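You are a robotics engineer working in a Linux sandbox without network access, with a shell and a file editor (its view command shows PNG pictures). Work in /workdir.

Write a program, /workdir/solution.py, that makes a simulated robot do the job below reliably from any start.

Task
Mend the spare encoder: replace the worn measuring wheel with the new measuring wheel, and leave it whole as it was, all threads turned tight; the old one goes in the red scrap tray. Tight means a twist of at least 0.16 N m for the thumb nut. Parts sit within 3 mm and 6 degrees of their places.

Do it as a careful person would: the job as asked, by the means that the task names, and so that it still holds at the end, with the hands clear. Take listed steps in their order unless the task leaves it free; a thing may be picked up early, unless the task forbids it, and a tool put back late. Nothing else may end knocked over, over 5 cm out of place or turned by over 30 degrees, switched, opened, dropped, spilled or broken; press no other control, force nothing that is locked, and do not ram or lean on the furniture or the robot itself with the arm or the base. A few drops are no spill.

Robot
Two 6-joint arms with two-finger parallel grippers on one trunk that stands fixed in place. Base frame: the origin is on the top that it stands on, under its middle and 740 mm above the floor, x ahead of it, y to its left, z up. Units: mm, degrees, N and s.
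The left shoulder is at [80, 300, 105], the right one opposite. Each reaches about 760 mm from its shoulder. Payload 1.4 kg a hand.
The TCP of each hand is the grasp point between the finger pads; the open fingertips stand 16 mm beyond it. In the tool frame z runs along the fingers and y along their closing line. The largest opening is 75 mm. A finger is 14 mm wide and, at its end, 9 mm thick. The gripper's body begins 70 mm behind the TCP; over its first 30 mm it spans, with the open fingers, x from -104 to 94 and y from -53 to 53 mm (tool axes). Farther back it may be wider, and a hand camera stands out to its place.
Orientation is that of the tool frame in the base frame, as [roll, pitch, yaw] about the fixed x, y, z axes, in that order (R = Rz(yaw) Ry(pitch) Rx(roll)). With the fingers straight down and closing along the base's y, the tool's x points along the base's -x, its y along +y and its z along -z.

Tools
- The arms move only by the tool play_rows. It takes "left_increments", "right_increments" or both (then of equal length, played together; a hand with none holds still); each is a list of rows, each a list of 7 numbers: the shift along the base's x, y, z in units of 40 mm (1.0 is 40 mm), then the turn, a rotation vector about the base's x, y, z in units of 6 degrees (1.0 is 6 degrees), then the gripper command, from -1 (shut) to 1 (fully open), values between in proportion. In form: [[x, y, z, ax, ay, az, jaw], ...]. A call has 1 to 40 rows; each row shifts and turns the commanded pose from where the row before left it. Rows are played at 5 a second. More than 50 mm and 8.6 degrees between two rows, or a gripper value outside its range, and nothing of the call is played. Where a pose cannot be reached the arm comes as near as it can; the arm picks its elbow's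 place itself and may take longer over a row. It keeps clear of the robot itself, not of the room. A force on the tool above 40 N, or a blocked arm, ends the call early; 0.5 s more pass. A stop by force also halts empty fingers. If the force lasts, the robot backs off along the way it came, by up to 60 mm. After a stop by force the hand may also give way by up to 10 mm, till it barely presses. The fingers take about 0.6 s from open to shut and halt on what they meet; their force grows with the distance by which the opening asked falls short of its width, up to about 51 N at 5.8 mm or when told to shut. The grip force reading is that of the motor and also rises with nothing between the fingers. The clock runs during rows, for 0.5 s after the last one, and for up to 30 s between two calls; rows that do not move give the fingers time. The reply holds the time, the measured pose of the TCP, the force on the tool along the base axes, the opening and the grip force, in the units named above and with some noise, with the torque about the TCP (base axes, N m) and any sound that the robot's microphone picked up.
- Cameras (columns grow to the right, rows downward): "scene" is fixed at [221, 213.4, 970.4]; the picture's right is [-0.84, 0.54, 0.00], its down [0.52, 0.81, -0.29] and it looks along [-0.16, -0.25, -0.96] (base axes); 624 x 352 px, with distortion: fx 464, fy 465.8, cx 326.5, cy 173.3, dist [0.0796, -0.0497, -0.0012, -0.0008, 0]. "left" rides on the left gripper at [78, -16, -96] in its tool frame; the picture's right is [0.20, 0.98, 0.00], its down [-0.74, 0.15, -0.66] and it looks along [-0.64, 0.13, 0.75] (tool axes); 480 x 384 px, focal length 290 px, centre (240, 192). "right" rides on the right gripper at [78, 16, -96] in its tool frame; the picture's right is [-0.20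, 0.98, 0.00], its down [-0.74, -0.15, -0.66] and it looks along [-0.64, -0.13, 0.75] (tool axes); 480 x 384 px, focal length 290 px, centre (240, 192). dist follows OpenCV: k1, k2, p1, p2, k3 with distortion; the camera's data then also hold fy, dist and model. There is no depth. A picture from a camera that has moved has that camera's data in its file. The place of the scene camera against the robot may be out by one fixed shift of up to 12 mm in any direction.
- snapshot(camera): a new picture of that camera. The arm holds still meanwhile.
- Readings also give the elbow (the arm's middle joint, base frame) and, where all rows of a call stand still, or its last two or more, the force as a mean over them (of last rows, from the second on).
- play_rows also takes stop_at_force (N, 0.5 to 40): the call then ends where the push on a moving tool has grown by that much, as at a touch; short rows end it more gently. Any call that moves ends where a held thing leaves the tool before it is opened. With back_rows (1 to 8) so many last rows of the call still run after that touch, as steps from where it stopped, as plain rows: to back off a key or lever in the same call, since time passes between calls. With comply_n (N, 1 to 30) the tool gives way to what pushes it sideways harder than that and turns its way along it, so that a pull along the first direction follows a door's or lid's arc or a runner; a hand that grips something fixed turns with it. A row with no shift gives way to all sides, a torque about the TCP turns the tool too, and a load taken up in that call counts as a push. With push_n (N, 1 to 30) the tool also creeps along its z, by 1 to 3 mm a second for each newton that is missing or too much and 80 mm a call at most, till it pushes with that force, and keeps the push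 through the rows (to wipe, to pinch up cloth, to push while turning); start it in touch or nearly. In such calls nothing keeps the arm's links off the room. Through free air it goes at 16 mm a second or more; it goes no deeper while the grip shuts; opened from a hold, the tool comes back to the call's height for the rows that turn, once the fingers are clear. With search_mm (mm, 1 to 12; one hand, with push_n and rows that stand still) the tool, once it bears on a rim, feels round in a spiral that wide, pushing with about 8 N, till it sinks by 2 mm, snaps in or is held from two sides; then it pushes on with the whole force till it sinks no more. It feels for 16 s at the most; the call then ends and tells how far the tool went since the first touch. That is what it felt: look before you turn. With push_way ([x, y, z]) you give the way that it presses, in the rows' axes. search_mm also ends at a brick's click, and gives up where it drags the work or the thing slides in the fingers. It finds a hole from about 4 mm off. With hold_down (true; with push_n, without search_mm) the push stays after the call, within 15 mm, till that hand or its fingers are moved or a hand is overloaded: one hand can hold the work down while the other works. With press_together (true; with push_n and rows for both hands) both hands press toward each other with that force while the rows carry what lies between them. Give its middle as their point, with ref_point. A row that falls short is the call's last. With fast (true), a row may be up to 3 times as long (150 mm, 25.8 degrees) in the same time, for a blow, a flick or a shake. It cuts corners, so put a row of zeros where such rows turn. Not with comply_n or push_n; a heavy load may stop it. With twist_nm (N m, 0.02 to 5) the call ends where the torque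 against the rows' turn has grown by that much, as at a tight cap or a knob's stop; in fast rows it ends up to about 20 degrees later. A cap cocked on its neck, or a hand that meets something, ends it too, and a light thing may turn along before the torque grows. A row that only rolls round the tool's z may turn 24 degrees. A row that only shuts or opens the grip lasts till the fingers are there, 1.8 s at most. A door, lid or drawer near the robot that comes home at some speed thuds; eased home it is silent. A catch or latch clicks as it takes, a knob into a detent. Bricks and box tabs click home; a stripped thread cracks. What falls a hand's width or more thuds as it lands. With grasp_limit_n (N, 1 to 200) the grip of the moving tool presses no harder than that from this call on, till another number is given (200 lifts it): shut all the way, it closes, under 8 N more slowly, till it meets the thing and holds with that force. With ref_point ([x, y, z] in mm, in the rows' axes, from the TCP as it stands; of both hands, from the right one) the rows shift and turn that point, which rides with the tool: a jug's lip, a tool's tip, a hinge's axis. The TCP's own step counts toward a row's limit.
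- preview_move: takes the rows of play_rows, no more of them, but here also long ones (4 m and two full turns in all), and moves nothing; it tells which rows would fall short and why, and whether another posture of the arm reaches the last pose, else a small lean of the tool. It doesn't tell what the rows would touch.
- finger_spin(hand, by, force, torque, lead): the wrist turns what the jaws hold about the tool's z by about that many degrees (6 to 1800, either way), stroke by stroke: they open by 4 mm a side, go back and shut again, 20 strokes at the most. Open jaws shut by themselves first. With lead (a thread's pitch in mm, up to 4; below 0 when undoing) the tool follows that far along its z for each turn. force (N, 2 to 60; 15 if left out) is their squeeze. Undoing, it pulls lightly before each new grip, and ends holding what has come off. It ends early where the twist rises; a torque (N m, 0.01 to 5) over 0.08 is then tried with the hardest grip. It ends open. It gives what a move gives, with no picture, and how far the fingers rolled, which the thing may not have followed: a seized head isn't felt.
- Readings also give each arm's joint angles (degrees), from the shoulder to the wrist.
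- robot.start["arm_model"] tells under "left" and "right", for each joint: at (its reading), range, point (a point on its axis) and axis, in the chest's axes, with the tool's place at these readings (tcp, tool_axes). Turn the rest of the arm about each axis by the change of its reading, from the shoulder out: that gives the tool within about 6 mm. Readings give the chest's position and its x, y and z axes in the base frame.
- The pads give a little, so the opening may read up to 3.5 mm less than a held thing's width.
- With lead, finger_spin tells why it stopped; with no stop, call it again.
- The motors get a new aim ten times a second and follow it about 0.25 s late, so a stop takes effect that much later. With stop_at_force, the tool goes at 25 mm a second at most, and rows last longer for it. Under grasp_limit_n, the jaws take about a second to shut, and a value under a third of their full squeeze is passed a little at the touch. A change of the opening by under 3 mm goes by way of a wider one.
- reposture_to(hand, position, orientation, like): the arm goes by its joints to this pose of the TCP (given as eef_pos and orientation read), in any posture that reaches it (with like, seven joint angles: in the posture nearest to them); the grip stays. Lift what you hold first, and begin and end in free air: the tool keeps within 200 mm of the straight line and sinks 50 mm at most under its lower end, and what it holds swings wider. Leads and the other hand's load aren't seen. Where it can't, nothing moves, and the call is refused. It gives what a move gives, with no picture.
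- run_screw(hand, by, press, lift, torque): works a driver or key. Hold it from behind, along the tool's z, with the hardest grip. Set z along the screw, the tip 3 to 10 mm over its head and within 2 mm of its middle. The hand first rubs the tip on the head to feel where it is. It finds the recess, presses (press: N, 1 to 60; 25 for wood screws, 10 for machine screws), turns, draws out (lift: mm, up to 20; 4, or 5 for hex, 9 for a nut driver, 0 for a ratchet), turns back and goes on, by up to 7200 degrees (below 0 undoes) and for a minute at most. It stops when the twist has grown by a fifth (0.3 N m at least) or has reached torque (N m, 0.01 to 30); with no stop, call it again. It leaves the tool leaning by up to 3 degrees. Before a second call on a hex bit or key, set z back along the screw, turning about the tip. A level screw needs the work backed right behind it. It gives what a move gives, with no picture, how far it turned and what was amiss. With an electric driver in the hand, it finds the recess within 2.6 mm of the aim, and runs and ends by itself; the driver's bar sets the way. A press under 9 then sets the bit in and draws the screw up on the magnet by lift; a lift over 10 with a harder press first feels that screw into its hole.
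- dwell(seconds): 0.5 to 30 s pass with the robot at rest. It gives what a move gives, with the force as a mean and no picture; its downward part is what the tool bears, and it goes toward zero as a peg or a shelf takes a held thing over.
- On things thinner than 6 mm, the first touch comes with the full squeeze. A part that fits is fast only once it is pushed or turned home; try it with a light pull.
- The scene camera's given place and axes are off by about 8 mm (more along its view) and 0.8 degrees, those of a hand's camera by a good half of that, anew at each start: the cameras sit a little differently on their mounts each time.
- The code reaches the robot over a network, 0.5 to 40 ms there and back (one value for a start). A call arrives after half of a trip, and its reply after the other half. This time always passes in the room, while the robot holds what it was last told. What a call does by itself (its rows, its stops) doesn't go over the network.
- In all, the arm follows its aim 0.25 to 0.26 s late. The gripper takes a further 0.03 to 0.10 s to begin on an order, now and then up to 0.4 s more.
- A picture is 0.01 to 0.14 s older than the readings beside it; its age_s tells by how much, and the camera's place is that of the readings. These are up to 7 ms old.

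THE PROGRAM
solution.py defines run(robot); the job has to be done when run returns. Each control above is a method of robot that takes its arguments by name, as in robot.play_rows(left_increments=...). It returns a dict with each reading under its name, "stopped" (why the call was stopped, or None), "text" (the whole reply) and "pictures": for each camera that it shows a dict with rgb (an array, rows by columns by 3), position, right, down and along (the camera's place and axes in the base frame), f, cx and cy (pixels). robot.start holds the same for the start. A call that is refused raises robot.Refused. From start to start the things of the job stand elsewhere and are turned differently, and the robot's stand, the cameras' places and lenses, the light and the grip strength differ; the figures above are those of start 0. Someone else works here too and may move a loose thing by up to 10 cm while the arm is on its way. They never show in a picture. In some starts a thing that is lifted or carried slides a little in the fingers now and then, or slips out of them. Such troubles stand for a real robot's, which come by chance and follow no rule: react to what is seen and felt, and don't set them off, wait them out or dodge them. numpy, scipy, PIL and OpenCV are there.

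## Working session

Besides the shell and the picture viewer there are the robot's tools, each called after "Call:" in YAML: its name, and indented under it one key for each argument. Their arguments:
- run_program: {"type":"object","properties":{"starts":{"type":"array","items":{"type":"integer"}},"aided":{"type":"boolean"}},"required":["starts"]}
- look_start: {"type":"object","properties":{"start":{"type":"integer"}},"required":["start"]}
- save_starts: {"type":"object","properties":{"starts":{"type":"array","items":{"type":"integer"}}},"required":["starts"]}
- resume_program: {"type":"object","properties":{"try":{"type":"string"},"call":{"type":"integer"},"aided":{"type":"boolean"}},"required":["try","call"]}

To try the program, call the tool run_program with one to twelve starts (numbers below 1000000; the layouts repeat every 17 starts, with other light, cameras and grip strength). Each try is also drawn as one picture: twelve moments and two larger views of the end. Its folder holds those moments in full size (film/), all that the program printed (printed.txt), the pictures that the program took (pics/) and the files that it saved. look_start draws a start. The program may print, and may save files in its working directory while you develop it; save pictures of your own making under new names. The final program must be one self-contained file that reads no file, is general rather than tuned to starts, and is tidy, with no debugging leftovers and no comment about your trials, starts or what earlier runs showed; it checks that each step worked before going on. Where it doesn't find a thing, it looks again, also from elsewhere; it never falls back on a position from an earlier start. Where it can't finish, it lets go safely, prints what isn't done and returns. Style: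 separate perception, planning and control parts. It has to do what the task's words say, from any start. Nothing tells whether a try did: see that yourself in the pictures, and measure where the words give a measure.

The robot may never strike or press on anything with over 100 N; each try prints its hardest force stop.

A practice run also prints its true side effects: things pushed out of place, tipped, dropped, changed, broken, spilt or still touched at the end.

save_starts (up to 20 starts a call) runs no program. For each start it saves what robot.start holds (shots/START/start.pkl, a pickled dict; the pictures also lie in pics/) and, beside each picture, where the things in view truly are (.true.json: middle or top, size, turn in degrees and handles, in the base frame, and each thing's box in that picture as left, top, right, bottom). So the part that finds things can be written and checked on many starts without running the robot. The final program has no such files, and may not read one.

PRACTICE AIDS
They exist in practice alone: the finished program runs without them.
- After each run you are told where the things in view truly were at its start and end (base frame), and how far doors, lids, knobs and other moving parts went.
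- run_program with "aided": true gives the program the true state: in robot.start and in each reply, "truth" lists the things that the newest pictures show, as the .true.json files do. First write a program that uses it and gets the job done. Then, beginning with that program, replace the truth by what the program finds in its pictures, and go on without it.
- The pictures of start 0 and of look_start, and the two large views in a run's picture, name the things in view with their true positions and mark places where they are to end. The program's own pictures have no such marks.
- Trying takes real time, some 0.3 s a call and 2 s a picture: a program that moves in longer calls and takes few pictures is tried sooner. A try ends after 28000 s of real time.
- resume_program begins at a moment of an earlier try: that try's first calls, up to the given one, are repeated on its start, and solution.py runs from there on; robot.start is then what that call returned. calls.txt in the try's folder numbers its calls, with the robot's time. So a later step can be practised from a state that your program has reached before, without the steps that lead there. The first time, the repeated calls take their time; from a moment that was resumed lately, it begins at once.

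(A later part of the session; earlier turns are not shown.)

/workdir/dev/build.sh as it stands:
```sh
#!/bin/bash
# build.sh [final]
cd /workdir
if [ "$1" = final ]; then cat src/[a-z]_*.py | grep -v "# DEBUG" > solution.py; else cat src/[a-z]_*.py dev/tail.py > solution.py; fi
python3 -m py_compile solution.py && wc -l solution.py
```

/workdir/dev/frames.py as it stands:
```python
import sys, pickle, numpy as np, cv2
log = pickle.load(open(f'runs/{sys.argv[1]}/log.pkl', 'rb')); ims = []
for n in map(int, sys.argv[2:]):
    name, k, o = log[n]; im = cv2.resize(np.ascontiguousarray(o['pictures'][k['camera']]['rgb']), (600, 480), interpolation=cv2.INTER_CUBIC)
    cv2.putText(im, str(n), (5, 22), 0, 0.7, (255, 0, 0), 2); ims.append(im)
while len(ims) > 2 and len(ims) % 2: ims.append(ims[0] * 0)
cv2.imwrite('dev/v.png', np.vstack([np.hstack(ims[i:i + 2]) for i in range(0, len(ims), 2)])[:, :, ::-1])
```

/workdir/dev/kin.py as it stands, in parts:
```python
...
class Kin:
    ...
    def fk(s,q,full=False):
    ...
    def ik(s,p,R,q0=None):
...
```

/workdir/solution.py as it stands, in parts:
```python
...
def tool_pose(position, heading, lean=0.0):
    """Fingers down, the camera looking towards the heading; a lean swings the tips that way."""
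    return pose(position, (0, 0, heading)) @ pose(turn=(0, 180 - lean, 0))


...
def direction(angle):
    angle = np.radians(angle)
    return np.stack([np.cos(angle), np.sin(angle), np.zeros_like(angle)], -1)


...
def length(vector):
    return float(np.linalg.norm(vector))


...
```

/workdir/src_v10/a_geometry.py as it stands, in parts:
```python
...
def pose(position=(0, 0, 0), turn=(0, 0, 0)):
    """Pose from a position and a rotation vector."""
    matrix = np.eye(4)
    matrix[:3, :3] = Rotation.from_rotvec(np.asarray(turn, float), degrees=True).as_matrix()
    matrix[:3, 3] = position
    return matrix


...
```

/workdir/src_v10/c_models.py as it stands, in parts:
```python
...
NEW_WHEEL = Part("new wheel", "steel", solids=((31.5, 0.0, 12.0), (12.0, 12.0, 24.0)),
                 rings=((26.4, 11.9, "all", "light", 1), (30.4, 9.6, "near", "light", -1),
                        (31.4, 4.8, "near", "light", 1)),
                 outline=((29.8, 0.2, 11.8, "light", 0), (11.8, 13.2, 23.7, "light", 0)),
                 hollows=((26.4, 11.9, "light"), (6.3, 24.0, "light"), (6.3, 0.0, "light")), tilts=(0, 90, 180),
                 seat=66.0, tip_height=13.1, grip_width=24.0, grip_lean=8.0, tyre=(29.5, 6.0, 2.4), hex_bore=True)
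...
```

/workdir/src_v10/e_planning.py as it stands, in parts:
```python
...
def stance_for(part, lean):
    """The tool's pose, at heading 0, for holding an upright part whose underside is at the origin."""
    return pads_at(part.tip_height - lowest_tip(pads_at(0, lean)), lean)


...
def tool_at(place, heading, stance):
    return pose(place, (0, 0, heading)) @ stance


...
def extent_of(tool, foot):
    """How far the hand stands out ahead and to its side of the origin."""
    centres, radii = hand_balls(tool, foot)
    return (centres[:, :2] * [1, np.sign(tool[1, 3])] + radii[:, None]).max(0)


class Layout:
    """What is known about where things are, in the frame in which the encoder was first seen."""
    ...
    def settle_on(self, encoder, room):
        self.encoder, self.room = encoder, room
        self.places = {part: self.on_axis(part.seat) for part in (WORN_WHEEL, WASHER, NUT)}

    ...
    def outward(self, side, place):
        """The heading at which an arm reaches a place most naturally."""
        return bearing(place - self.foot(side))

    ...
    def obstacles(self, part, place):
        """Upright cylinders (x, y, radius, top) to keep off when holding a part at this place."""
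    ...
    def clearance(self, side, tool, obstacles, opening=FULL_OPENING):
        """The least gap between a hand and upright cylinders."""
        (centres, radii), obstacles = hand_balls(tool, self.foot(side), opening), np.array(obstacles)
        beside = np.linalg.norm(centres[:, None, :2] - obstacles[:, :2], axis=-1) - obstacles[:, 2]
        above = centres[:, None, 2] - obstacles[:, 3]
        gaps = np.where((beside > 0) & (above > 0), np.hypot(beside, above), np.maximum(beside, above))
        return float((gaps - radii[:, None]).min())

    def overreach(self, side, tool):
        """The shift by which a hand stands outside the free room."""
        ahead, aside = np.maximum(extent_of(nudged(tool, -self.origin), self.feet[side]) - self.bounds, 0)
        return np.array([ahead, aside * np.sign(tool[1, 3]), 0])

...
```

View /workdir/runs/063_start432/film.png

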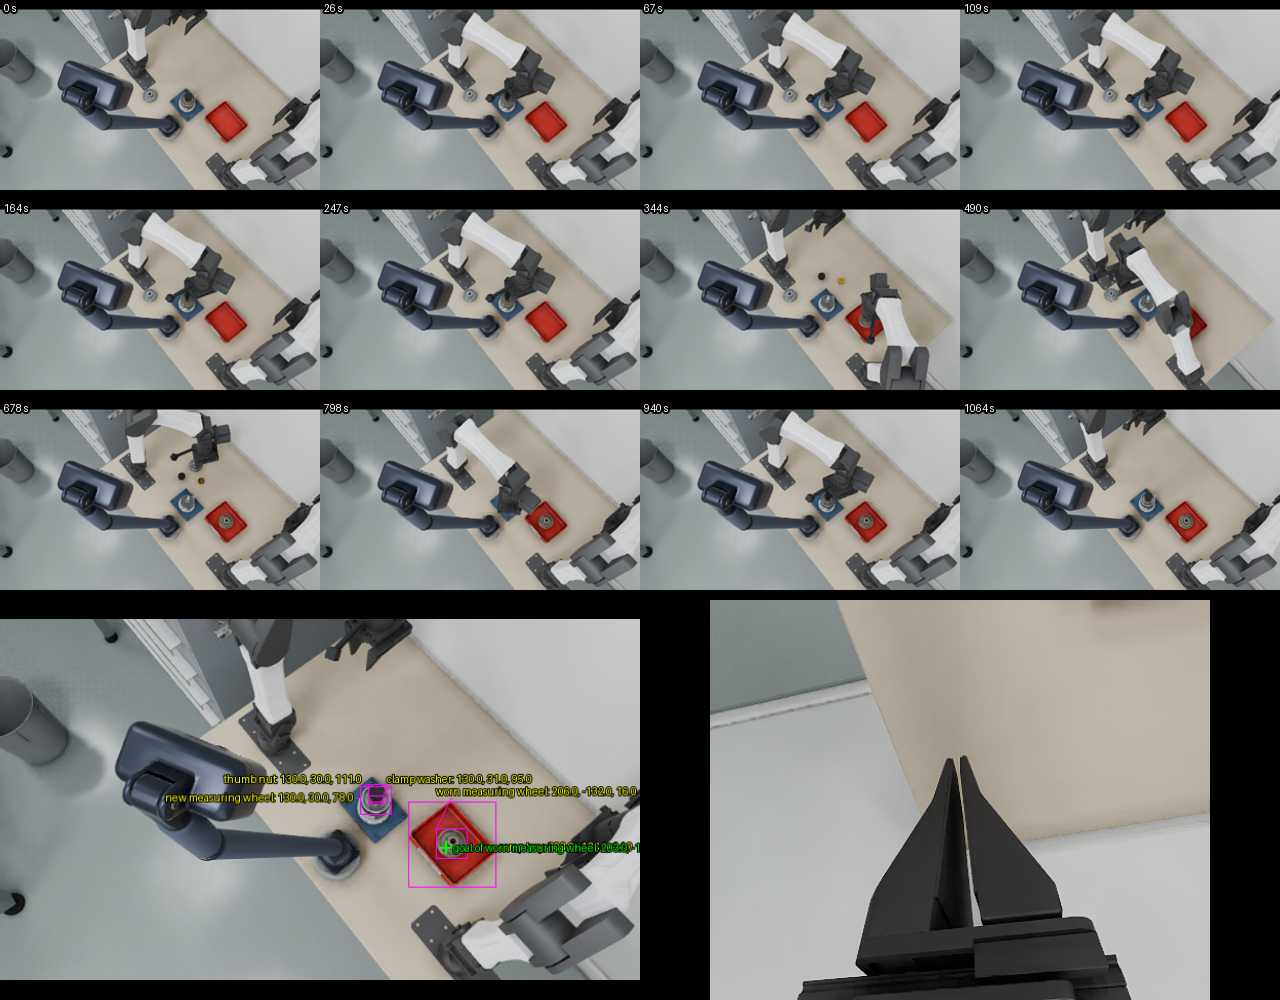

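```bash
cd /workdir; sed -n 312,400p runs/063_start432/trace.txt | cut -c1-330 | grep -v "preview<" | head -70; cat dev/kin.py | head -60
```

```text
261 go_to_rest<persist t402.9 l d[24.8 26.3 16.6 -1.2 -3.5 13.4] p[35.3, 167.9, 81.4] o[171.1, 9.2, 29.4] F[-1.5, -0.1, 3.7] Mz-0.1 w39.7 g0.0 
276 go_to_rest<persist t409.4 l d[ -5.9 -16.5  36.   -1.4  -0.4 131.9] p[32.3, 159.8, 110.2] o[177.5, 1.5, 162.0] F[-1.2, 1.4, -2.1] Mz-0.08 w39.7 g0.1 
278 travel<travel<go_to_rest<persist t413.8 l d[278.9 135.2   8.    1.7  -1.8  16.3] p[309.9, 291.9, 120.0] o[175.7, 3.0, 179.1] F[-2.9, -0.6, -0.7] Mz0.04 w39.7 g0.1 
## hover left [ 33.6 162.1 117.8] heading -60 lean 0 rank 0
280 travel<travel<hover<study<pull_clear<reach_for_l t420.5 l d[-286.3 -136.7   -2.5    4.7   -0.9 -165.4] p[25.9, 158.8, 116.3] o[173.3, -1.1, 14.0] F[3.5, -0.4, -1.7] Mz-0.03 w75.0 g0.0 
281 look<study<pull_clear<reach_for_loose<take_from_ left 
## spot new wheel [ 30.  159.4   0. ] 0.65
## hover left [ 30.  159.4 118.2] heading 90 lean 0 rank 0
283 travel<travel<hover<study<pull_clear<reach_for_l t426.4 l d[ -3.6  -2.7   0.4  -3.7  11.2 148.5] p[20.8, 152.4, 118.2] o[-178.8, 2.0, 161.6] F[-1.1, -2.5, 1.2] Mz-0.03 w75.0 g0.1 
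284 look<study<pull_clear<reach_for_loose<take_from_ left 
## spot new wheel [ 39. 166.   0.] 0.75
## lying new wheel [(73, 1, 34), (30, 24, -165), (28, 23, -146), (22, 162, 44), (15, 41, 36), (13, 141, -92), (12, 122, -131)] [ 30.4 162.1   2.5] [np.float64(0.72)]
## lying new wheel [(152, 1, -46), (58, 12, -176), (53, 20, -148), (34, 162, 36), (22, 154, 7), (19, 159, 38), (15, 150, -90)] [ 41.4 167.8  -0.3] [np.float64(0.76)]
## hover left [ 34.5 148.7  29.7] heading 39 lean 24 rank 8
302 travel<travel<hover<pull_clear<reach_for_loose<t t435.4 l d[  4.5 -10.7 -48.5  -6.7 -30.5 -51. ] p[25.0, 145.0, 71.6] o[157.3, 25.2, 106.2] F[1.6, -1.2, 1.4] Mz-0.04 w1.9 g0.0 
303 look<sight_on_table<pull_clear<reach_for_loose<t left 
## table new wheel [ 28.5 162.9   1.7] 2 40 0.9 72
304 _steer<lower<pull_clear<reach_for_loose<take_fro t436.2 l d[-13.7 -11.9 -12.   -1.3   1.7  -0.8] p[12.2, 128.8, 60.1] o[159.1, 26.5, 106.4] F[1.6, 0.3, 1.7] Mz-0.02 w1.9 g0.1 
305 _steer<lower<pull_clear<reach_for_loose<take_fro t436.9 l d[-4.7 -0.5 -8.9 -0.1  0.9 -0.4] p[8.4, 128.9, 51.3] o[159.7, 26.7, 106.2] F[-0.5, -0.8, 2.5] Mz0.0 w1.9 g0.1 
306 _steer<lower<pull_clear<reach_for_loose<take_fro t437.7 l d[-2.  -0.6 -4.   0.2  0.5 -0. ] p[4.9, 128.5, 46.9] o[160.6, 26.0, 106.4] F[0.4, -1.2, 0.6] Mz0.0 w1.9 g0.1 
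307 _steer<lower<pull_clear<reach_for_loose<take_fro t438.4 l d[ 0.4 -0.3 -4.  -0.1 -0.1  0.1] p[4.6, 128.5, 44.4] o[160.7, 26.1, 106.6] F[0.8, 0.2, 1.6] Mz-0.05 w1.9 g0.1 
308 _steer<lower<pull_clear<reach_for_loose<take_fro t439.2 l d[ 0.6 -0.3 -4.  -0.1 -0.2 -0. ] p[5.5, 128.4, 39.5] o[160.9, 26.2, 106.9] F[-2.9, -0.6, 4.2] Mz0.07 w1.9 g0.0 
309 _steer<lower<pull_clear<reach_for_loose<take_fro t439.9 l d[-0.  -0.3 -4.   0.  -0.3 -0.2] p[5.1, 128.6, 39.6] o[160.9, 26.3, 106.7] F[-1.8, 0.6, 6.8] Mz0.05 w1.8 g0.1 
310 _steer<lower<pull_clear<reach_for_loose<take_fro t440.7 l d[ 0.  0. -4.  0.  0.  0.] p[5.1, 128.6, 39.4] o[160.9, 26.3, 106.7] F[-2.8, -0.6, 9.9] Mz0.09 w1.6 g0.1 
## hooked [ 0.4 -0.6 -2.2  0.2 -0.4 -0.1] 7.9 [-0. -1.  0.]
312 drag<pull_clear<reach_for_loose<take_from_table< t441.5 l d[ 0. -6.  2.  0. -0.  0.] p[6.3, 127.4, 39.4] o[159.9, 25.6, 105.7] F[-0.9, 3.7, 9.2] Mz-0.02 w1.6 g0.0 
314 drag<pull_clear<reach_for_loose<take_from_table< t442.2 l d[ 0.  -6.   1.6  0.  -0.   0. ] p[7.2, 125.7, 39.2] o[158.8, 24.7, 104.8] F[-1.0, 6.3, 6.4] Mz0.08 w1.6 g0.1 
316 drag<pull_clear<reach_for_loose<take_from_table< t443.0 l d[ 0.  -6.   0.2  0.  -0.   0. ] p[9.4, 123.1, 39.4] o[158.1, 24.2, 104.4] F[-0.2, 5.1, 6.9] Mz0.03 w1.6 g0.0 
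318 drag<pull_clear<reach_for_loose<take_from_table< t443.8 l d[ 0.  -6.   0.4  0.  -0.   0. ] p[11.8, 119.2, 39.1] o[157.3, 23.5, 103.9] F[-0.9, 7.0, 7.0] Mz0.01 w1.5 g0.0 
320 drag<pull_clear<reach_for_loose<take_from_table< t444.6 l d[ 0.  23.9  0.  -0.   0.1 -0. ] p[9.3, 122.5, 39.6] o[159.5, 27.4, 105.6] F[-0.4, -3.9, 5.8] Mz-0.07 w1.8 g0.0 
## Setback: the new wheel had first to be drawn out of a corner.
321 rise<withdraw<free_hand<persist t446.1 l d[ 0.   0.  37.1  0.   0.   0. ] p[10.6, 130.2, 68.0] o[158.8, 26.2, 105.4] F[1.1, -0.7, -2.5] Mz-0.02 w1.9 g0.0 
323 travel<travel<go_to_rest<persist t451.9 l d[304.8 164.2  50.3  10.   24.3  69.2] p[309.3, 293.6, 119.9] o[175.2, 3.6, 178.7] F[-3.8, -1.2, -3.2] Mz0.05 w1.9 g0.0 
## hover left [ 33.  156.5 119.9] heading -60 lean 0 rank 0
import numpy as np
from scipy.spatial.transform import Rotation as Rot
class Kin:
    def __init__(s,start,h):
        m=start['arm_model'][h]
        s.idx=[0,1,3,4,5,6]
        s.at=np.array(m['at'])[s.idx]; s.rng=np.array(m['range'])[s.idx]
        c=np.array(start['chest position'])
        s.pt=np.array(m['point'])[s.idx]+c; ax=np.array(m['axis'])[s.idx]; s.ax=ax/np.linalg.norm(ax,axis=1)[:,None]
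        s.tcp=np.array(m['tcp'])+c; s.R=Rot.from_matrix(np.array(m['tool_axes']).T).as_matrix()
    def fk(s,q,full=False):
        R=np.eye(3); t=np.zeros(3); P=[];A=[]
        for i in range(6):
            P.append(R@s.pt[i]+t); A.append(R@s.ax[i])
            Ri=Rot.from_rotvec(s.ax[i]*np.radians(q[i]-s.at[i])).as_matrix()
            t=t+R@(s.pt[i]-Ri@s.pt[i]); R=R@Ri
        p=R@s.tcp+t; Rt=R@s.R
        if full: return p,Rt,np.array(P),np.array(A)
        return p,Rt
    def jac(s,q):
        p,R,P,A=s.fk(q,True)
        return np.vstack([np.cross(A,p-P).T*np.pi/180,A.T])
    def ik(s,p,R,q0=None):
        q=np.array(s.at if q0 is None else q0,float)
        W=np.diag([1,1,1,3,3,3.])
        for _ in range(60):
            pc,Rc=s.fk(q)
            e=np.r_[p-pc,Rot.from_matrix(R@Rc.T).as_rotvec(degrees=True)]
            if np.abs(e).max()<1e-3: break
            J=W@s.jac(q); dq=np.linalg.solve(J.T@J+1e-3*np.eye(6),J.T@W@e)
            q+=dq*min(1,15/np.abs(dq).max())
        return q
def down(yaw,tilt=0):
    return (Rot.from_euler('z',yaw,degrees=True)*Rot.from_euler('y',tilt,degrees=True)*Rot.from_euler('xyz',[180,0,180],degrees=True)).as_matrix()
```

```bash
cd /workdir; for r in runs/*_start*; do n=${r##*start}; id=${r#runs/}; id=${id%%_*}; if [ -f $r/trace.txt ] && [ $((10#$id)) -ge 40 ]; then first=$(grep -m1 "^## table new wheel" $r/trace.txt | sed 's/.*\[//; s/\].*//'); if [ -n "$first" ]; then x=$(echo $first | awk '{print $1}'); y=$(echo $first | awk '{print $2}'); d=$(python3 -c "print(round(((abs($y)-300)**2+($x-60)**2)**.5))"); if [ $d -lt 175 ]; then echo "$r L$((n%17)) [$first] d=$d $(grep -A8 -m1 '^## table new wheel' $r/trace.txt | grep '## hover' | head -1 | sed 's/.*heading/h/') | $(grep -c 'Setback.*new wheel' $r/trace.txt) $(grep -m1 'Setback.*new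 wheel' $r/trace.txt | cut -c12-70)"; fi; fi; fi; done
```

```text
runs/042_start377 L3 [  4.7 146.9   0.8] d=163 h -83 lean 8 rank 0 | 0 
runs/042_start379 L5 [146.9 166.8  -0. ] d=159 h -61 lean 8 rank 0 | 0 
runs/042_start381 L7 [ 34.7 155.4   2. ] d=147 h -54 lean 8 rank 0 | 1  the new wheel has slid in the fingers.
runs/042_start382 L8 [ 39.7 160.1  -1.6] d=141  | 2  the new wheel is not where it was.
runs/042_start383 L9 [174.3 209.4  -2.5] d=146 h -80 lean 8 rank 0 | 0 
runs/042_start384 L10 [167.9 236.1  -3.3] d=125 h -65 lean 8 rank 0 | 0 
runs/042_start386 L12 [ 28.1 129.2  -3.1] d=174 h -83 lean -10 rank 0 | 0 
runs/042_start387 L13 [ 18.6 156.2   1.9] d=150  | 0 
runs/042_start388 L14 [-11.8 143.4   2.7] d=172 h -64 lean 8 rank 0 | 0 
runs/043_start380 L6 [111.3 192.   -3.7] d=120  | 2  the new wheel slipped out of the fingers.
runs/043_start389 L15 [108.8 138.8  -1.6] d=168 h 55 lean 8 rank 0 | 1  the new wheel was dropped on purpose.
runs/043_start390 L16 [ 41.1 145.9  -0.8] d=155 h 92 lean 8 rank 0 | 1  the new wheel was dropped on purpose.
runs/043_start391 L0 [157.6 179.   -3.8] d=155 h -51 lean 8 rank 0 | 1  the new wheel was dropped on purpose.
runs/043_start392 L1 [182.3 192.1  -1.7] d=163 h -54 lean 8 rank 0 | 1  the new wheel was dropped on purpose.
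runs/044_start393 L2 [147.2 176.7  -2.5] d=151 h -45 lean 8 rank 0 | 0 
runs/044_start394 L3 [ -5.1 149.2   0.8] d=164 h -94 lean 8 rank 0 | 0 
runs/044_start396 L5 [130.4 177.7  -0.7] d=141 h -74 lean 8 rank 0 | 0 
runs/044_start397 L6 [131.  222.8  -0.5] d=105 h 63 lean -10 rank 1 | 0 
runs/045_start380 L6 [112.7 189.8  -4.3] d=122  | 4  the new wheel was dropped on purpose.
runs/045_start389 L15 [109.5 138.7  -1. ] d=169 h 51 lean 8 rank 0 | 1  the new wheel was dropped on purpose.
runs/045_start390 L16 [ 41.2 145.8  -0.9] d=155 h 50 lean 8 rank 0 | 1  the new wheel was dropped on purpose.
runs/045_start391 L0 [157.4 178.   -3.6] d=156 h -67 lean 8 rank 0 | 1  the new wheel was dropped on purpose.
runs/045_start392 L1 [181.3 192.7  -2. ] d=162 h -43 lean 8 rank 0 | 2  the new wheel was dropped on purpose.
runs/045_start393 L2 [146.9 178.    0.4] d=150 h -93 lean 8 rank 0 | 1  the new wheel was dropped on purpose.
runs/045_start394 L3 [ -5.3 149.9  -0.1] d=164 h -80 lean 8 rank 0 | 1  the new wheel was dropped on purpose.
runs/045_start396 L5 [128.3 178.5  -1.7] d=139 h -61 lean 8 rank 0 | 2  the new wheel was dropped on purpose.
runs/045_start398 L7 [ 28.4 155.5  -2. ] d=148 h 67 lean 8 rank 1 | 3  the fingers did not get down to the new wheel.
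runs/045_start399 L8 [ 26.2 136.1   0.1] d=167 h 91 lean 8 rank 0 | 1  the new wheel was dropped on purpose.
runs/046_start380 L6 [112.1 191.4  -3.1] d=120 h 65 lean -10 rank 1 | 2  the fingers did not get down to the new wheel.
runs/046_start392 L1 [160.6 204.7  -3.8] d=139 h 61 lean 8 rank 0 | 3  the new wheel is not where it was.
runs/046_start397 L6 [131.8 223.8  -2.8] d=105 h 63 lean -10 rank 1 | 1  the new wheel was dropped on purpose.
runs/046_start399 L8 [ 25.8 137.6  -0.7] d=166 h 78 lean -10 rank 0 | 1  the new wheel was dropped on purpose.
runs/046_start413 L5 [125.5 158.6  -3.3] d=156 h -75 lean 8 rank 0 | 1  the new wheel was dropped on purpose.
runs/046_start414 L6 [122.3 208.7  -3.7] d=111  | 1  the new wheel was dropped on purpose.
runs/046_start415 L7 [ 12.1 168.   -0.4] d=140 h -51 lean 8 rank 0 | 2  the new wheel has slid in the fingers.
runs/046_start416 L8 [ 64.4 148.   -2.5] d=152 h 45 lean 8 rank 0 | 2  the new wheel is not where it was.
runs/046_start417 L9 [190.6 210.9  -3.4] d=158 h 87 lean 8 rank 0 | 1  the new wheel was dropped on purpose.
runs/046_start418 L10 [161.5 250.4  -2.6] d=113 h -67 lean 8 rank 0 | 1  the new wheel was dropped on purpose.
runs/047_start380 L6 [106.4 189.1   0. ] d=120 h -45 lean 8 rank 0 | 2  the new wheel is not where it was.
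runs/047_start392 L1 [181.5 192.4  -2.1] d=162 h -54 lean 8 rank 0 | 1  the new wheel was dropped on purpose.
runs/047_start413 L5 [125.4 157.2  -1.8] d=157 h -75 lean 8 rank 0 | 3  the new wheel slipped out of the fingers.
runs/047_start414 L6 [123.9 209.3  -2.8] d=111  | 1  the new wheel was dropped on purpose.
runs/047_start416 L8 [ 36.5 146.1  -1. ] d=156 h -102 lean 8 rank 0 | 2  the new wheel was dropped on purpose.
runs/047_start418 L10 [163.6 248.4  -3. ] d=116 h -63 lean 8 rank 0 | 1  the new wheel was dropped on purpose.
runs/056_start408 L0 [179.8 174.4  -3.9] d=174 h -52 lean 8 rank 0 | 0 
runs/056_start410 L2 [164.5 177.2  -2.4] d=161 h -43 lean 8 rank 0 | 0 
runs/056_start411 L3 [  1.1 145.2  -0.4] d=166 h -94 lean 8 rank 0 | 0 
runs/056_start413 L5 [147.6 153.5   0.7] d=171 h 0 lean 8 rank 0 | 1  the new wheel is not where it was.
runs/056_start415 L7 [ 12.1 166.5   2.7] d=142 h -50 lean 8 rank 0 | 1  the new wheel has slid in the fingers.
runs/056_start416 L8 [ 37.  144.7   0.2] d=157 h -103 lean 8 rank 0 | 0 
runs/056_start421 L13 [ 31.4 163.5  -0.5] d=139  | 0 
runs/056_start424 L16 [ 52.9 157.4   1.2] d=143 h 93 lean 8 rank 0 | 12  the new wheel slipped out of the fingers.
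runs/056_start431 L6 [116.1 196.9  -0.3] d=117  | 1  the fingers did not get down to the new wheel.
runs/058_start410 L2 [172.3 192.9  -2.2] d=155 h -50 lean 8 rank 0 | 21  the fingers missed the new wheel.
runs/058_start411 L3 [ -5.8 144.8   4.7] d=169 h -92 lean 8 rank 0 | 12  what looks like the new wheel lies out of reach.
runs/058_start421 L13 [ 34.5 182.    0.5] d=121 h -49 lean -10 rank 3 | 12  the new wheel is nowhere to be seen.
runs/058_start424 L16 [ 48.9 145.3   2.7] d=155 h -86 lean -10 rank 0 | 13  the new wheel is not where it was.
runs/059_start408 L0 [179.8 174.8  -3.3] d=173 h -52 lean 8 rank 0 | 1  the new wheel had first to be drawn out of a corner.
runs/059_start410 L2 [164.8 177.6  -2.4] d=161 h -44 lean 8 rank 0 | 11  the new wheel is not where it was.
runs/059_start424 L16 [ 53.9 158.    1. ] d=142 h 92 lean 8 rank 0 | 10  the new wheel had first to be drawn out of a corner.
runs/061_start420 L12 [ 46.1 133.4  -3.1] d=167 h -96 lean -10 rank 0 | 1  the new wheel slipped out of the fingers.
runs/061_start421 L13 [ 26.3 162.5  -3.1] d=142  | 1  the new wheel slipped out of the fingers.
runs/061_start422 L14 [ -3.  149.   -1.4] d=164 h -77 lean 8 rank 0 | 0 
runs/061_start423 L15 [ 85.1 149.8  -1.5] d=152 h 54 lean 8 rank 4 | 0 
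runs/061_start424 L16 [ 55.  158.2  -0.6] d=142 h 48 lean 8 rank 0 | 1  the new wheel slipped out of the fingers.
runs/061_start425 L0 [151.8 216.3  -1.4] d=124  | 2  the new wheel is not where it was.
runs/061_start427 L2 [162.9 188.7  -1.6] d=152 h -46 lean 8 rank 0 | 0 
runs/061_start428 L3 [  3.7 156.1  -0.2] d=155 h -95 lean 8 rank 0 | 0 
runs/061_start430 L5 [152.5 155.8  -2.3] d=171 h -75 lean 8 rank 0 | 0 
runs/061_start431 L6 [115.9 196.8  -2.7] d=117 h 48 lean -10 rank 6 | 0 
runs/063_start432 L7 [ 37.5 164.3   1.6] d=138 h 57 lean -10 rank 2 | 4  the fingers did not get down to the new wheel.
runs/063_start433 L8 [ 20.  175.1  -0. ] d=131 h -103 lean 8 rank 0 | 0 
runs/063_start434 L9 [153.5 246.4  -0.9] d=108  | 11  the new wheel is not where it was.
runs/063_start435 L10 [162.  246.4  -3.7] d=115 h -76 lean 8 rank 0 | 0 
runs/063_start438 L13 [ 44.1 148.6   0.9] d=152  | 0 
runs/063_start439 L14 [-18.4 148.5   2. ] d=171 h -78 lean 8 rank 0 | 0 
runs/063_start440 L15 [113.1 149.   -2.4] d=160 h -80 lean 8 rank 0 | 0 
runs/063_start441 L16 [ 27.5 159.9  -1.7] d=144 h 44 lean -10 rank 1 | 0 
runs/063_start442 L0 [155.5 184.6  -3.6] d=150 h -51 lean 8 rank 0 | 0 
runs/064_start447 L5 [145.3 175.9   0. ] d=151 h -77 lean 8 rank 0 | 0 
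runs/064_start448 L6 [130.4 192.2  -0.4] d=129 h 51 lean -10 rank 5 | 0 
runs/064_start449 L7 [ 46.6 155.2   1.3] d=145 h 54 lean 8 rank 0 | 2  the fingers did not get down to the new wheel.
runs/064_start450 L8 [ 19.5 140.4  -0.9] d=165 h -103 lean 8 rank 0 | 0 
runs/064_start451 L9 [188.7 216.6  -2.4] d=153 h -94 lean 8 rank 0 | 0 
runs/064_start452 L10 [165.7 206.9  -3.4] d=141 h -62 lean 8 rank 0 | 0 
runs/064_start454 L12 [ 46.  149.3  -2.7] d=151 h -97 lean -10 rank 0 | 0 
runs/064_start455 L13 [ 29.1 168.8  -3.6] d=135  | 0 
```

```bash
cd /workdir; cat > dev/contact.py <<'E'
import sys, pickle, numpy as np
np.set_printoptions(precision=2, suppress=True, linewidth=170)
log = pickle.load(open(f'runs/{sys.argv[1]}/log.pkl', 'rb')); h = sys.argv[2]
from scipy.spatial.transform import Rotation as R
for n in map(int, sys.argv[3:]):
    name, k, o = log[n]
    if h + '_moment' not in o: continue
    F, M, p = (np.array(o[h + s]) for s in ('_wrist_force', '_moment', '_eef_pos'))
    r = np.cross(F, M) / (F @ F) * 1000
    rot = R.from_euler('xyz', o[h + '_orientation'], degrees=True)
    print(n, 'p', p, 'F', F, 'M', M, 'line through', p + r, 'tool', rot.inv().apply(r), 'dir', rot.inv().apply(F / np.linalg.norm(F)), 'q', o[h + '_joint angles'], o[h+'_elbow'])
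E
python3 dev/contact.py 063_start432 left 231 241 242 243 245 246; python3 dev/contact.py 064_start449 left 202 203 204 206 207 208 209; sed -n 296,308p runs/064_start449/trace.txt | cut -c1-250;  python3 dev/frames.py 063_start432 232 244 222 225
```

```text
231 p [ 31.  164.7  81.3] F [ 1.7  0.5 -0.8] M [0.05 0.03 0.09] line through [ 49.25 113.64  88.18] tool [-10.83  53.5   -2.9 ] dir [0.8  0.19 0.57] q [121.7, -16.8, 0.0, 131.1, 71.0, 99.5, -25.9] [89.2, 350.8, 358.0]
241 p [ 29.8 164.9  78.2] F [ 2.2  0.8 10.5] M [0.38 0.08 0.08] line through [ 23.09 197.86  77.09] tool [  4.6  -33.14  -3.55] dir [ 0.1   0.12 -0.99] q [115.9, -33.8, 0.0, 138.5, 65.6, 90.3, -44.5] [118.5, 413.2, 324.5]
242 p [ 29.2 162.8  76.2] F [ 3.5  3.6 23.2] M [ 0.86  0.1  -0.03] line through [ 24.89 198.4   71.33] tool [  7.9  -35.29   1.28] dir [ 0.11 -0.01 -0.99] q [115.6, -30.0, 0.0, 137.2, 66.1, 90.0, -45.2] [109.5, 402.2, 338.0]
243 p [ 30.2 163.8  74.4] F [-0.1  0.9 35.6] M [ 1.3  -0.03  0.1 ] line through [ 31.11 200.3   73.48] tool [ 12.77 -34.07  -3.22] dir [-0.1   0.06 -0.99] q [114.1, -31.3, 0.0, 138.1, 65.7, 88.8, -46.6] [111.0, 407.7, 330.6]
245 p [ 30.  162.7  75.6] F [ 0.2  2.9 28.7] M [ 0.99 -0.09  0.09] line through [ 33.42 196.82  72.13] tool [ 14.42 -31.3   -0.67] dir [-0.07 -0.01 -1.  ] q [113.8, -31.2, 0.0, 137.8, 65.8, 88.5, -47.3] [106.7, 408.1, 331.3]
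246 p [ 29.8 162.9  76.3] F [ 1.3  2.9 23. ] M [ 0.79  0.11 -0.02] line through [ 25.   196.65  72.32] tool [  6.44 -33.71   0.61] dir [-0.02 -0.02 -1.  ] q [114.0, -31.2, 0.0, 137.6, 66.0, 88.5, -47.4] [106.7, 408.1, 331.3]
202 p [ 22.4 144.4  72.2] F [ 0.6 -1.7  1.4] M [ 0.04 -0.02 -0.03] line through [ 37.56 158.6   82.95] tool [ -1.28  20.51 -11.17] dir [-0.86 -0.28 -0.42] q [101.3, -27.9, 0.0, 136.5, 62.1, 99.4, 50.2] [79.5, 400.7, 337.9]
203 p [ 21.9 147.7  64.9] F [ 0.  -2.4  9.3] M [ 0.37 -0.09 -0.07] line through [ 32.79 185.    74.53] tool [ 18.8   31.9  -15.23] dir [-0.4  -0.19 -0.89] q [101.3, -28.8, 0.0, 138.6, 60.5, 99.0, 50.4] [81.2, 406.4, 336.3]
204 p [ 18.1 145.5  51.1] F [ 0.5 -4.2  6.1] M [ 0.27 -0.01 -0.05] line through [ 23.02 175.84  71.59] tool [ 15.29  21.99 -25.45] dir [-0.64 -0.34 -0.68] q [101.3, -27.9, 0.0, 141.4, 56.5, 97.8, 50.1] [79.1, 403.9, 339.1]
206 p [ 19.6 146.9  50.8] F [-2.1 -2.8  6.5] M [ 0.26 -0.16  0.01] line through [ 38.17 178.29  70.32] tool [  7.81  33.36 -23.18] dir [-0.3  -0.5  -0.82] q [101.1, -28.1, 0.0, 141.6, 56.6, 98.0, 49.8] [78.7, 405.0, 338.6]
207 p [ 19.6 147.   49.6] F [-2.5 -2.9  9.1] M [ 0.34 -0.18  0.01] line through [ 36.11 179.    64.33] tool [ 10.67  32.36 -18.78] dir [-0.26 -0.42 -0.87] q [101.1, -27.8, 0.0, 141.7, 56.5, 97.9, 49.8] [82.0, 401.1, 337.5]
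208 p [ 18.5 146.4  48. ] F [-3.3 -2.  18. ] M [ 0.77 -0.37  0.07] line through [ 37.74 187.98  56.15] tool [ 17.51  40.72 -14.16] dir [-0.18 -0.25 -0.95] q [101.0, -28.0, 0.0, 142.1, 55.9, 97.7, 49.7] [80.3, 401.5, 338.7]
209 p [ 18.5 146.3  49.7] F [-0.9  0.1  5.9] M [ 0.26 -0.22  0.  ] line through [ 54.93 189.35  54.53] tool [ 8.61 55.1  -9.7 ] dir [-0.1  -0.16 -0.98] q [101.0, -28.1, 0.0, 141.8, 56.2, 97.5, 49.7] [80.3, 401.5, 338.7]
231 grip<grasp<take_from_table<take<fit<persist t384.4 l d[0. 0. 0. 0. 0. 0.] p[17.7, 146.4, 37.0] o[175.6, 9.0, 23.7] F[0.8, 1.2, 0.6] Mz-0.02 w20.6 g52.3 
232 rise<take_from_table<take<fit<persist t385.6 l d[ 0.   0.  23.2  0.   0.   0. ] p[18.9, 148.3, 54.1] o[176.4, 8.2, 23.8] F[0.4, -0.1, -2.6] Mz-0.01 w20.6 g52.0 
233 rise<take_from_table<take<fit<persist t386.4 l d[0.  0.  4.1 0.  0.  0. ] p[19.0, 148.8, 58.1] o[176.5, 8.2, 23.8] F[0.3, 0.5, -3.0] Mz-0.01 w20.6 g51.9 
234 look<take_from_table<take<fit<persist left 
## held new wheel 0.86 62 [ 0.7  0.1 29.1] [-6.7 -0.2]
## bore in hand -0.0 25.6
235 preview<route<go<bring_over_stud<slide_on<fit<pe every row is in reach
236 travel<travel<go<bring_over_stud<slide_on<fit<pe t390.8 l d[ 105.2 -133.    93.8   -3.1    4.    95.6] p[121.7, 16.5, 154.9] o[178.5, 11.9, 119.0] F[-2.2, 3.3, -3.5] Mz-0.04 w20.9 g52.2 
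237 look<sight_encoder<bring_over_stud<slide_on<fit< left 
## held new wheel 1.0 54 [-9.8  0.8 29.4] [23.2 -1.2]
## bore in hand -0.8 13.6
## fix [24.1  7.2 -6.8  3.3  2.8  0. ] 0.97 104
## Setback: the new wheel has slid in the fingers.
```

View /workdir/dev/v.png

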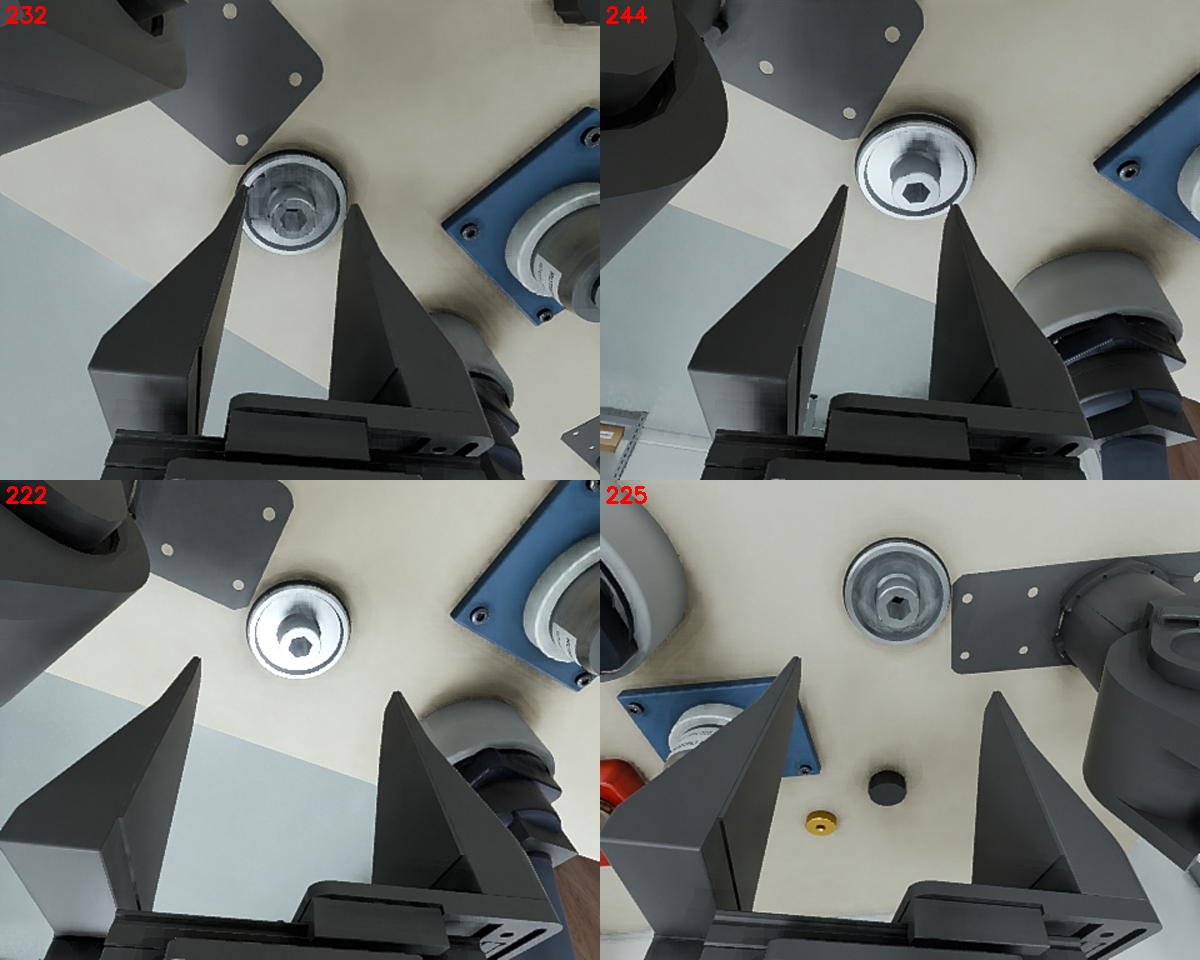

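```bash
cd /workdir; dev/build.sh final >/dev/null; cp solution.py dev/sol_now.py; cp final_v3.py solution.py; cat > dev/t100.py <<'E'
import sys, pickle; sys.path.insert(0, 'dev')
from sol_now import *
from kin import Kin
start = pickle.load(open('shots/0/start.pkl', 'rb'))
K = Kin(start, 'left'); print(K.rng, K.at)
foot = np.array([60., 300, 0])
for z in (30, 80, 120):
  for d in (90, 110, 130, 150, 175, 210, 250, 300, 350):
    row = ''
    for roll in (0, 45, 90):
        best = None
        for lean in range(0, -50, -5):
            t = tool_pose(foot + d * direction(-60.) + [0, 0, z], -60 + roll, lean)
            q = K.ik(t[:3, 3], t[:3, :3]); p, R = K.fk(q)
            ok = length(p - t[:3, 3]) < .1 and (q > K.rng[:, 0]).all() and (q < K.rng[:, 1]).all()
            if ok: best = lean
        row += f' roll {roll}: {best}'
    print(z, d, row)
E
python3 dev/t100.py
```

```text
[[-148.  173.]
 [ -88.  118.]
 [   2.  175.]
 [ -88.   88.]
 [   2.  178.]
 [-118.  118.]] [ 0.56  4.39 99.78 76.69 89.55  0.76]
30 90  roll 0: -45 roll 45: -45 roll 90: -45
30 110  roll 0: -45 roll 45: -45 roll 90: -45
30 130  roll 0: -45 roll 45: -45 roll 90: -45
30 150  roll 0: -45 roll 45: -45 roll 90: -45
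30 175  roll 0: -45 roll 45: -45 roll 90: -45
30 210  roll 0: -40 roll 45: -45 roll 90: -45
30 250  roll 0: -35 roll 45: -45 roll 90: -45
30 300  roll 0: -25 roll 45: -35 roll 90: -45
30 350  roll 0: -15 roll 45: -25 roll 90: -45
80 90  roll 0: -45 roll 45: -45 roll 90: -45
80 110  roll 0: -40 roll 45: -45 roll 90: -45
80 130  roll 0: -40 roll 45: -45 roll 90: -45
80 150  roll 0: -35 roll 45: -45 roll 90: -45
80 175  roll 0: -30 roll 45: -40 roll 90: -45
80 210  roll 0: -30 roll 45: -35 roll 90: -45
80 250  roll 0: -25 roll 45: -30 roll 90: -45
80 300  roll 0: -15 roll 45: -25 roll 90: -45
80 350  roll 0: -10 roll 45: -15 roll 90: -45
120 90  roll 0: -15 roll 45: -15 roll 90: -5
120 110  roll 0: -15 roll 45: -20 roll 90: -25
120 130  roll 0: -20 roll 45: -20 roll 90: -35
120 150  roll 0: -20 roll 45: -25 roll 90: -45
120 175  roll 0: -20 roll 45: -25 roll 90: -45
120 210  roll 0: -15 roll 45: -20 roll 90: -45
120 250  roll 0: -15 roll 45: -20 roll 90: -45
120 300  roll 0: -10 roll 45: -15 roll 90: -45
120 350  roll 0: -5 roll 45: -5 roll 90: -45
```

```bash
cd /workdir; cat dev/bwheel.sh dev/wheeldrop.py dev/pulltest.py dev/binj.sh dev/inject.py; cat > dev/t101.py <<'E'
import sys, pickle; sys.path.insert(0, 'dev')
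from sol_now import *
np.set_printoptions(precision=1, suppress=True, linewidth=170)
feet = {'left': np.array([60., 300, 0]), 'right': np.array([60., -300, 0])}
lay = Layout(feet, extent_of(tool_pose((305, 296, 127), 0), feet['left']))
lay.settle_on(pose((130, 30, 0)), None); lay.places = {}
for place in [(32, 167), (-5, 150), (12, 168), (55, 158), (110, 150), (116, 197), (131, 223), (162, 246), (150, 275), (124, 278), (125, 240), (125, 320), (180, 195), (-5, 200), (-8, 230)]:
    place = np.array([*place, 0.]); nat = lay.outward('left', place); obs = lay.obstacles(NEW_WHEEL, place)
    print(place[:2], 'd', round(length(place - feet['left'])))
    for lean in (8, -10, -22, -35):
        row = ''
        for turn in range(-105, 106, 15):
            tool = tool_at(place, nat + turn, stance_for(NEW_WHEEL, lean))
            row += f'{lay.clearance("left", tool, obs, 40):5.0f}' + ('*' if lay.overreach('left', tool).any() else ' ')
        print(f'   {lean:4d}', row)
E
python3 dev/t101.py
```

```text
#!/bin/bash
cd /workdir; dev/build.sh >/dev/null; echo "PARTS, ROUNDS, RADII, BEARINGS, SEED = $1, $2, $3, $4, ${5:-0}" >> solution.py; cat dev/wheeldrop.py >> solution.py; python3 -m py_compile solution.py && wc -l solution.py

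# practice only: a small part is dropped on the wheel, then recovery
def _job(robot):
    import random
    job = Job(robot); job.survey(); lay = job.layout
    random.seed(int(robot.start['pictures']['scene']['rgb'].sum()) + SEED)
    def truth(part):
        key = {'thumb nut': 'thumb', 'washer': 'clamp', 'worn wheel': 'worn', 'new wheel': 'new'}[part.name]
        t = [x for x in robot.snapshot(camera='scene').get('truth') or [] if x['name'].startswith(key)]
        return ([int(v) for v in t[0]['centre']], t[0]['tilt']) if t else None
    def grab(part):
        job.take_off(part); job.take(part, job.fitter)
    for part in PARTS:
        if part is WASHER and lay.on_spindle(NUT): job.persist(job.take_off, NUT)
        try:
            job.persist(grab, part)
            for k in range(ROUNDS):
                hand = job.hand
                job.visit_encoder()
                where = lay.on_axis(0) + random.uniform(*RADII) * direction(random.uniform(*BEARINGS))
                tool = tool_at(where + [0, 0, STUD_TOP + 12 + hand.droop], lay.outward(hand.side, where), stance_with(hand.hold))
                try:
                    job.go(tool); hand.lower(tool, STUD_TOP + 3 + hand.hang)
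                except Retry as r: print('Natural', r)
                hand.load = None; hand.grip(opening_for(hand.opening)); robot.dwell(seconds=3)
                job.withdraw(); job.go_to_rest(); lay.tumbled.add(part)
                t0, n0, t = hand.reply['t'], len(robot.log), truth(part); print('Dropped', part.name, where - lay.on_axis(0), '->', t)
                if t and t[0][2] < -50: return
                job.persist(grab, part); print('Recovered', part.name, 'attempts', job.attempt + 1, 'time', round(job.hand.reply['t'] - t0), 'calls', len(robot.log) - n0)
            job.lay_aside(job.fitter)
        except Trouble as r:
            job.free_hand(); job.go_to_rest(); print('LOST', part.name, truth(part)); return
    job.clear_off()
def _job(robot):
    job = Job(robot); job.survey(); layout = job.layout; job.visit_encoder()
    def truth(): return [(x['centre'], x['tilt']) for x in robot.snapshot(camera='left')['truth'] if x['name'].startswith('new')]
    for k in range(2):
        try:
            before = layout.places[NEW_WHEEL] - layout.origin; way = layout.way_out(NEW_WHEEL, layout.places[NEW_WHEEL])
            done = job.pull_clear(NEW_WHEEL)
            print('Pulled', done, before, way, layout.places[NEW_WHEEL] - layout.origin, truth())
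        except Retry as reason: print('Failed', reason); job.withdraw()
    job.go_to_rest()
#!/bin/bash
cd /workdir; dev/build.sh >/dev/null; echo "N_DROPS, TILTED = $1, $2" >> solution.py; cat dev/inject.py >> solution.py; python3 -m py_compile solution.py && wc -l solution.py

# practice drops: the fingers are opened on the way
import random as _random
_travel = Hand.travel; _plan = {}
def _dropping_travel(self, route):
    if not _plan:
        _random.seed(int(self.robot.start['pictures']['scene']['rgb'].sum()))
        _plan['x'] = 0
        for p in _random.sample([NUT, WASHER, WORN_WHEEL, NEW_WHEEL, NUT], N_DROPS): _plan[p] = [_random.choice((0, 0, 1)), _random.random() < TILTED]
        print('Plan', {getattr(p, 'name', p): v for p, v in _plan.items()})
    if self.load in _plan and length(place_of(route[-1]) - place_of(self.tool)) > 60:
        _plan[self.load][0] -= 1
        if _plan[self.load][0] == -1:
            self.lag = None; steps = self._steps(route, 150); k = _random.randint(1, len(steps) - 1)
            if _plan[self.load][1]:
                k = max(range(len(steps)), key=lambda i: -abs(length(place_of(steps[i][0])[:2] - (150, 30)) - 90))
                self.play(steps[:k + 1]); h = bearing(place_of(self.tool) - self.foot)
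                self.move(tool_pose(place_of(self.tool) * [1, 1, 0] + [0, 0, 150], h, 20), tool_pose(place_of(self.tool) * [1, 1, 0] + [0, 0, 150], h, _random.uniform(45, 90)))
                part, self.load = self.load, None; self.grip(75); self.robot.dwell(seconds=2)
                self.move(tool_pose(place_of(self.tool), h, 15)); self.load = part; print('Drop tilted', part.name); self.grip(SHUT)
            else:
                part, self.load = self.load, None; print('Drop', part.name, place_of(steps[k][0]))
                self.play(steps[:k] + [(s, self.opening + 14) for s, _ in steps[k:k + 2]]); self.robot.dwell(seconds=1); self.load = part; self.grip(SHUT)
    return _travel(self, route)
Hand.travel = _dropping_travel
[ 32. 167.] d 136
      8    -6    -5    -7    -4     2   -20   -36   -36   -36   -20     1    -2    -6    -7    -6 
    -10    -8    -6     1     5    10   -13   -33   -44   -36   -17     6     6    -0    -4   -11 
    -22    -9    -1     1     5    10   -14   -46   -73   -52   -19     5    -3     3    -3   -13 
    -35    -4     0     2     5    11    -6   -50   -89   -56   -13   -16   -37    -3    -1   -12 
[ -5. 150.] d 163
      8    24    23    25    27    21     4    -9   -10    -9    -3    -4    -3     0     4     9 
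    -10    24    28    34    38    36    23     1   -20   -43   -60   -55   -36   -14     7    13 
    -22    25    31    34    39    44    33    -1   -36   -70   -81   -59   -29     0    13    15 
    -35    29    31    34    39    45    31     5   -27   -58   -67   -43   -14   -15   -29     4 
[ 12. 168.] d 140
      8     0    -1     1     7     6   -17   -32   -32   -32   -17     4    -0    -1     1    -4 
    -10    -0     5    10    15    14     4    -6   -28   -43   -41   -25    -3     3    -2    -8 
    -22     4     7    10    16    21    22   -13   -47   -69   -60   -28     4     6     0    -7 
    -35     6     7    11    16    22    28    -6   -50   -88   -56   -21   -14   -36    -1    -6 
[ 55. 158.] d 142
      8    -2     1     1     4     7   -15   -30   -30   -30   -15     7     3     1     2    -1 
    -10    -7     3     5    -7   -28   -43   -43   -27    -4     6    16    12     7     2    -8 
    -22    -3     1     8    -0   -32   -64   -68   -45   -11    -2    -6     7     9     4    -6 
    -35    -5     3    10    11   -25   -59   -85   -47   -24   -20   -24   -12     9     3    -3 
[110. 150.] d 158
      8    11    17    16    17    20    -1   -15   -15   -15    -1    20    21    17    16    16 
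    -10     9    -6   -15   -12     1    -6     0    -3    -3    19    31    29    25    19    15 
    -22     7   -22   -44   -47   -43   -16   -14   -20   -11    10    32    30    26    23    16 
    -35     7   -21   -59   -82   -69   -24   -24   -26   -24    -6    21    27    26    23    19 
[116. 197.] d 117
      8   -14   -13   -10   -11   -14   -34   -54   -54   -54   -34   -11     5    -1    -6   -12 
    -10   -21   -17   -15   -14    -7   -18   -24   -22   -24   -18    -7     8     7     2    -3 
    -22   -29   -17   -16    -8    -7    -7     1     3     1     1     5    11     8     2    -3 
    -35   -26   -18   -30   -52   -31   -35   -12    -4    14    20    20    14     8     3    -3 
[131. 223.] d 105
      8   -10    -9    -8    -6   -17   -42   -64   -64   -64   -42   -17     4    -3    -8   -10 
    -10   -21   -21   -18    -7   -18   -30   -37   -34   -37   -30   -18    -3    12     2   -10 
    -22   -29   -28   -14    -7    -7   -11   -12    -9   -12   -11    -7    -1     7     9    -5 
    -35   -35   -21   -21   -19   -28     5     7    11    17    14    12    11    10    11     3*
[162. 246.] d 115
      8     1     3     8    12   -12   -36   -56   -56   -56   -36   -12    12     8     3     1 
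    -10    -1     8    17     6    -9   -20   -26   -24   -26   -20    -9     6    21    12    -1 
    -22    -5     3    15     9     3    -1    -1     2    -1    -1     3     9    18    19*    4*
    -35   -11    -0     0    22    23    25    28    31    28    25    23    22    21*   21*   11*
[150. 275.] d 93
      8   -21   -19   -14    -7   -22   -46   -68   -68   -68   -46   -22    -7   -14   -19   -21 
    -10   -20    -7     1   -12   -27   -41   -44   -44   -44   -41   -27   -12     1*   -7*  -20*
    -22   -13    -2    -3   -12   -18   -23   -23   -20   -23   -23   -18   -12*   -3*   -2*  -13*
    -35   -17    -4    -1    -0     1     3     6     9     6     3     1*   -0*   -1*   -1*   -8*
[124. 278.] d 68
      8   -47   -44   -38   -31   -25   -42   -55   -55   -55   -42   -25   -31   -38   -44   -47 
    -10   -40   -29   -24   -29   -44   -44   -44   -44   -44   -44   -44   -29   -24*  -29*  -40*
    -22   -33   -29   -27   -33   -33   -33   -33   -33   -33   -33   -33   -33*  -27*  -26*  -33*
    -35   -41   -32   -27   -26   -25   -22   -19   -16   -19   -22   -25*  -26*  -27*  -26*  -31*
[125. 240.] d 88
      8   -26   -24   -18   -12   -24   -46   -68   -68   -68   -46   -24   -12   -18   -24   -26 
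    -10   -24   -21   -21   -18   -31   -44   -44   -44   -44   -44   -31   -16    -4   -11   -24 
    -22   -29   -29   -28   -16   -23   -27   -28   -25   -28   -27   -23   -16    -8    -7   -16*
    -35   -41   -32   -22   -13   -11    -3     1     4     1    -2    -4    -5    -6    -5*  -12*
[125. 320.] d 68
      8   -47*  -44*  -38*  -31*  -25   -42   -55   -55   -55   -42*  -25*  -31*  -38*  -44*  -47*
    -10   -40   -29   -23   -29   -44   -44   -44   -44   -44*  -44*  -44*  -29*  -23*  -29*  -40*
    -22   -32   -26   -26   -33   -33   -33   -33   -33*  -33*  -33*  -33*  -33*  -26*  -26*  -32*
    -35   -31   -26   -26   -26   -24   -22   -19   -16*  -19*  -22*  -24*  -26*  -26*  -26*  -31*
[180. 195.] d 159
      8    36    38    42    45    21    -0   -13   -13   -13    -0    21    27    42    47    43 
    -10    23    31    41    42    32    23    18    20    18    23    32    46    59    53    41 
    -22    18     9     6    17    16    31    43    45    43    43    47    53    60    59    42 
    -35    -1   -20   -34    -4    -3    14    39    55    69    69    67    66    64    59    46*
[ -5. 200.] d 119
      8    -4     0     5    12    -9   -33   -52   -52   -52   -33    -9    -4    -8   -10   -11 
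    -10     3     9    14     9    -5   -17   -22   -20   -22   -17   -10    -8    -8   -17   -21 
    -22     5     9    14    13     7     3     3     5   -15   -34   -40   -21   -12   -12   -26 
    -35     5    10    14    20    26    25    19    13   -33   -75   -62   -28    -9   -18   -25 
[ -8. 230.] d 98
      8   -17   -15   -10    -3   -21   -44   -68   -68   -68   -44   -21    -8   -10   -15   -17 
    -10   -17    -4     5    -9   -24   -37   -44   -41   -44   -37   -24   -13   -21   -21   -21 
    -22   -10*    2     1    -8   -14   -18   -19   -16   -19   -18   -14    -9   -21   -29   -29 
    -35    -4*    4*    3     4     5     7    10     8     5   -24   -50   -30   -15   -25   -41 
```

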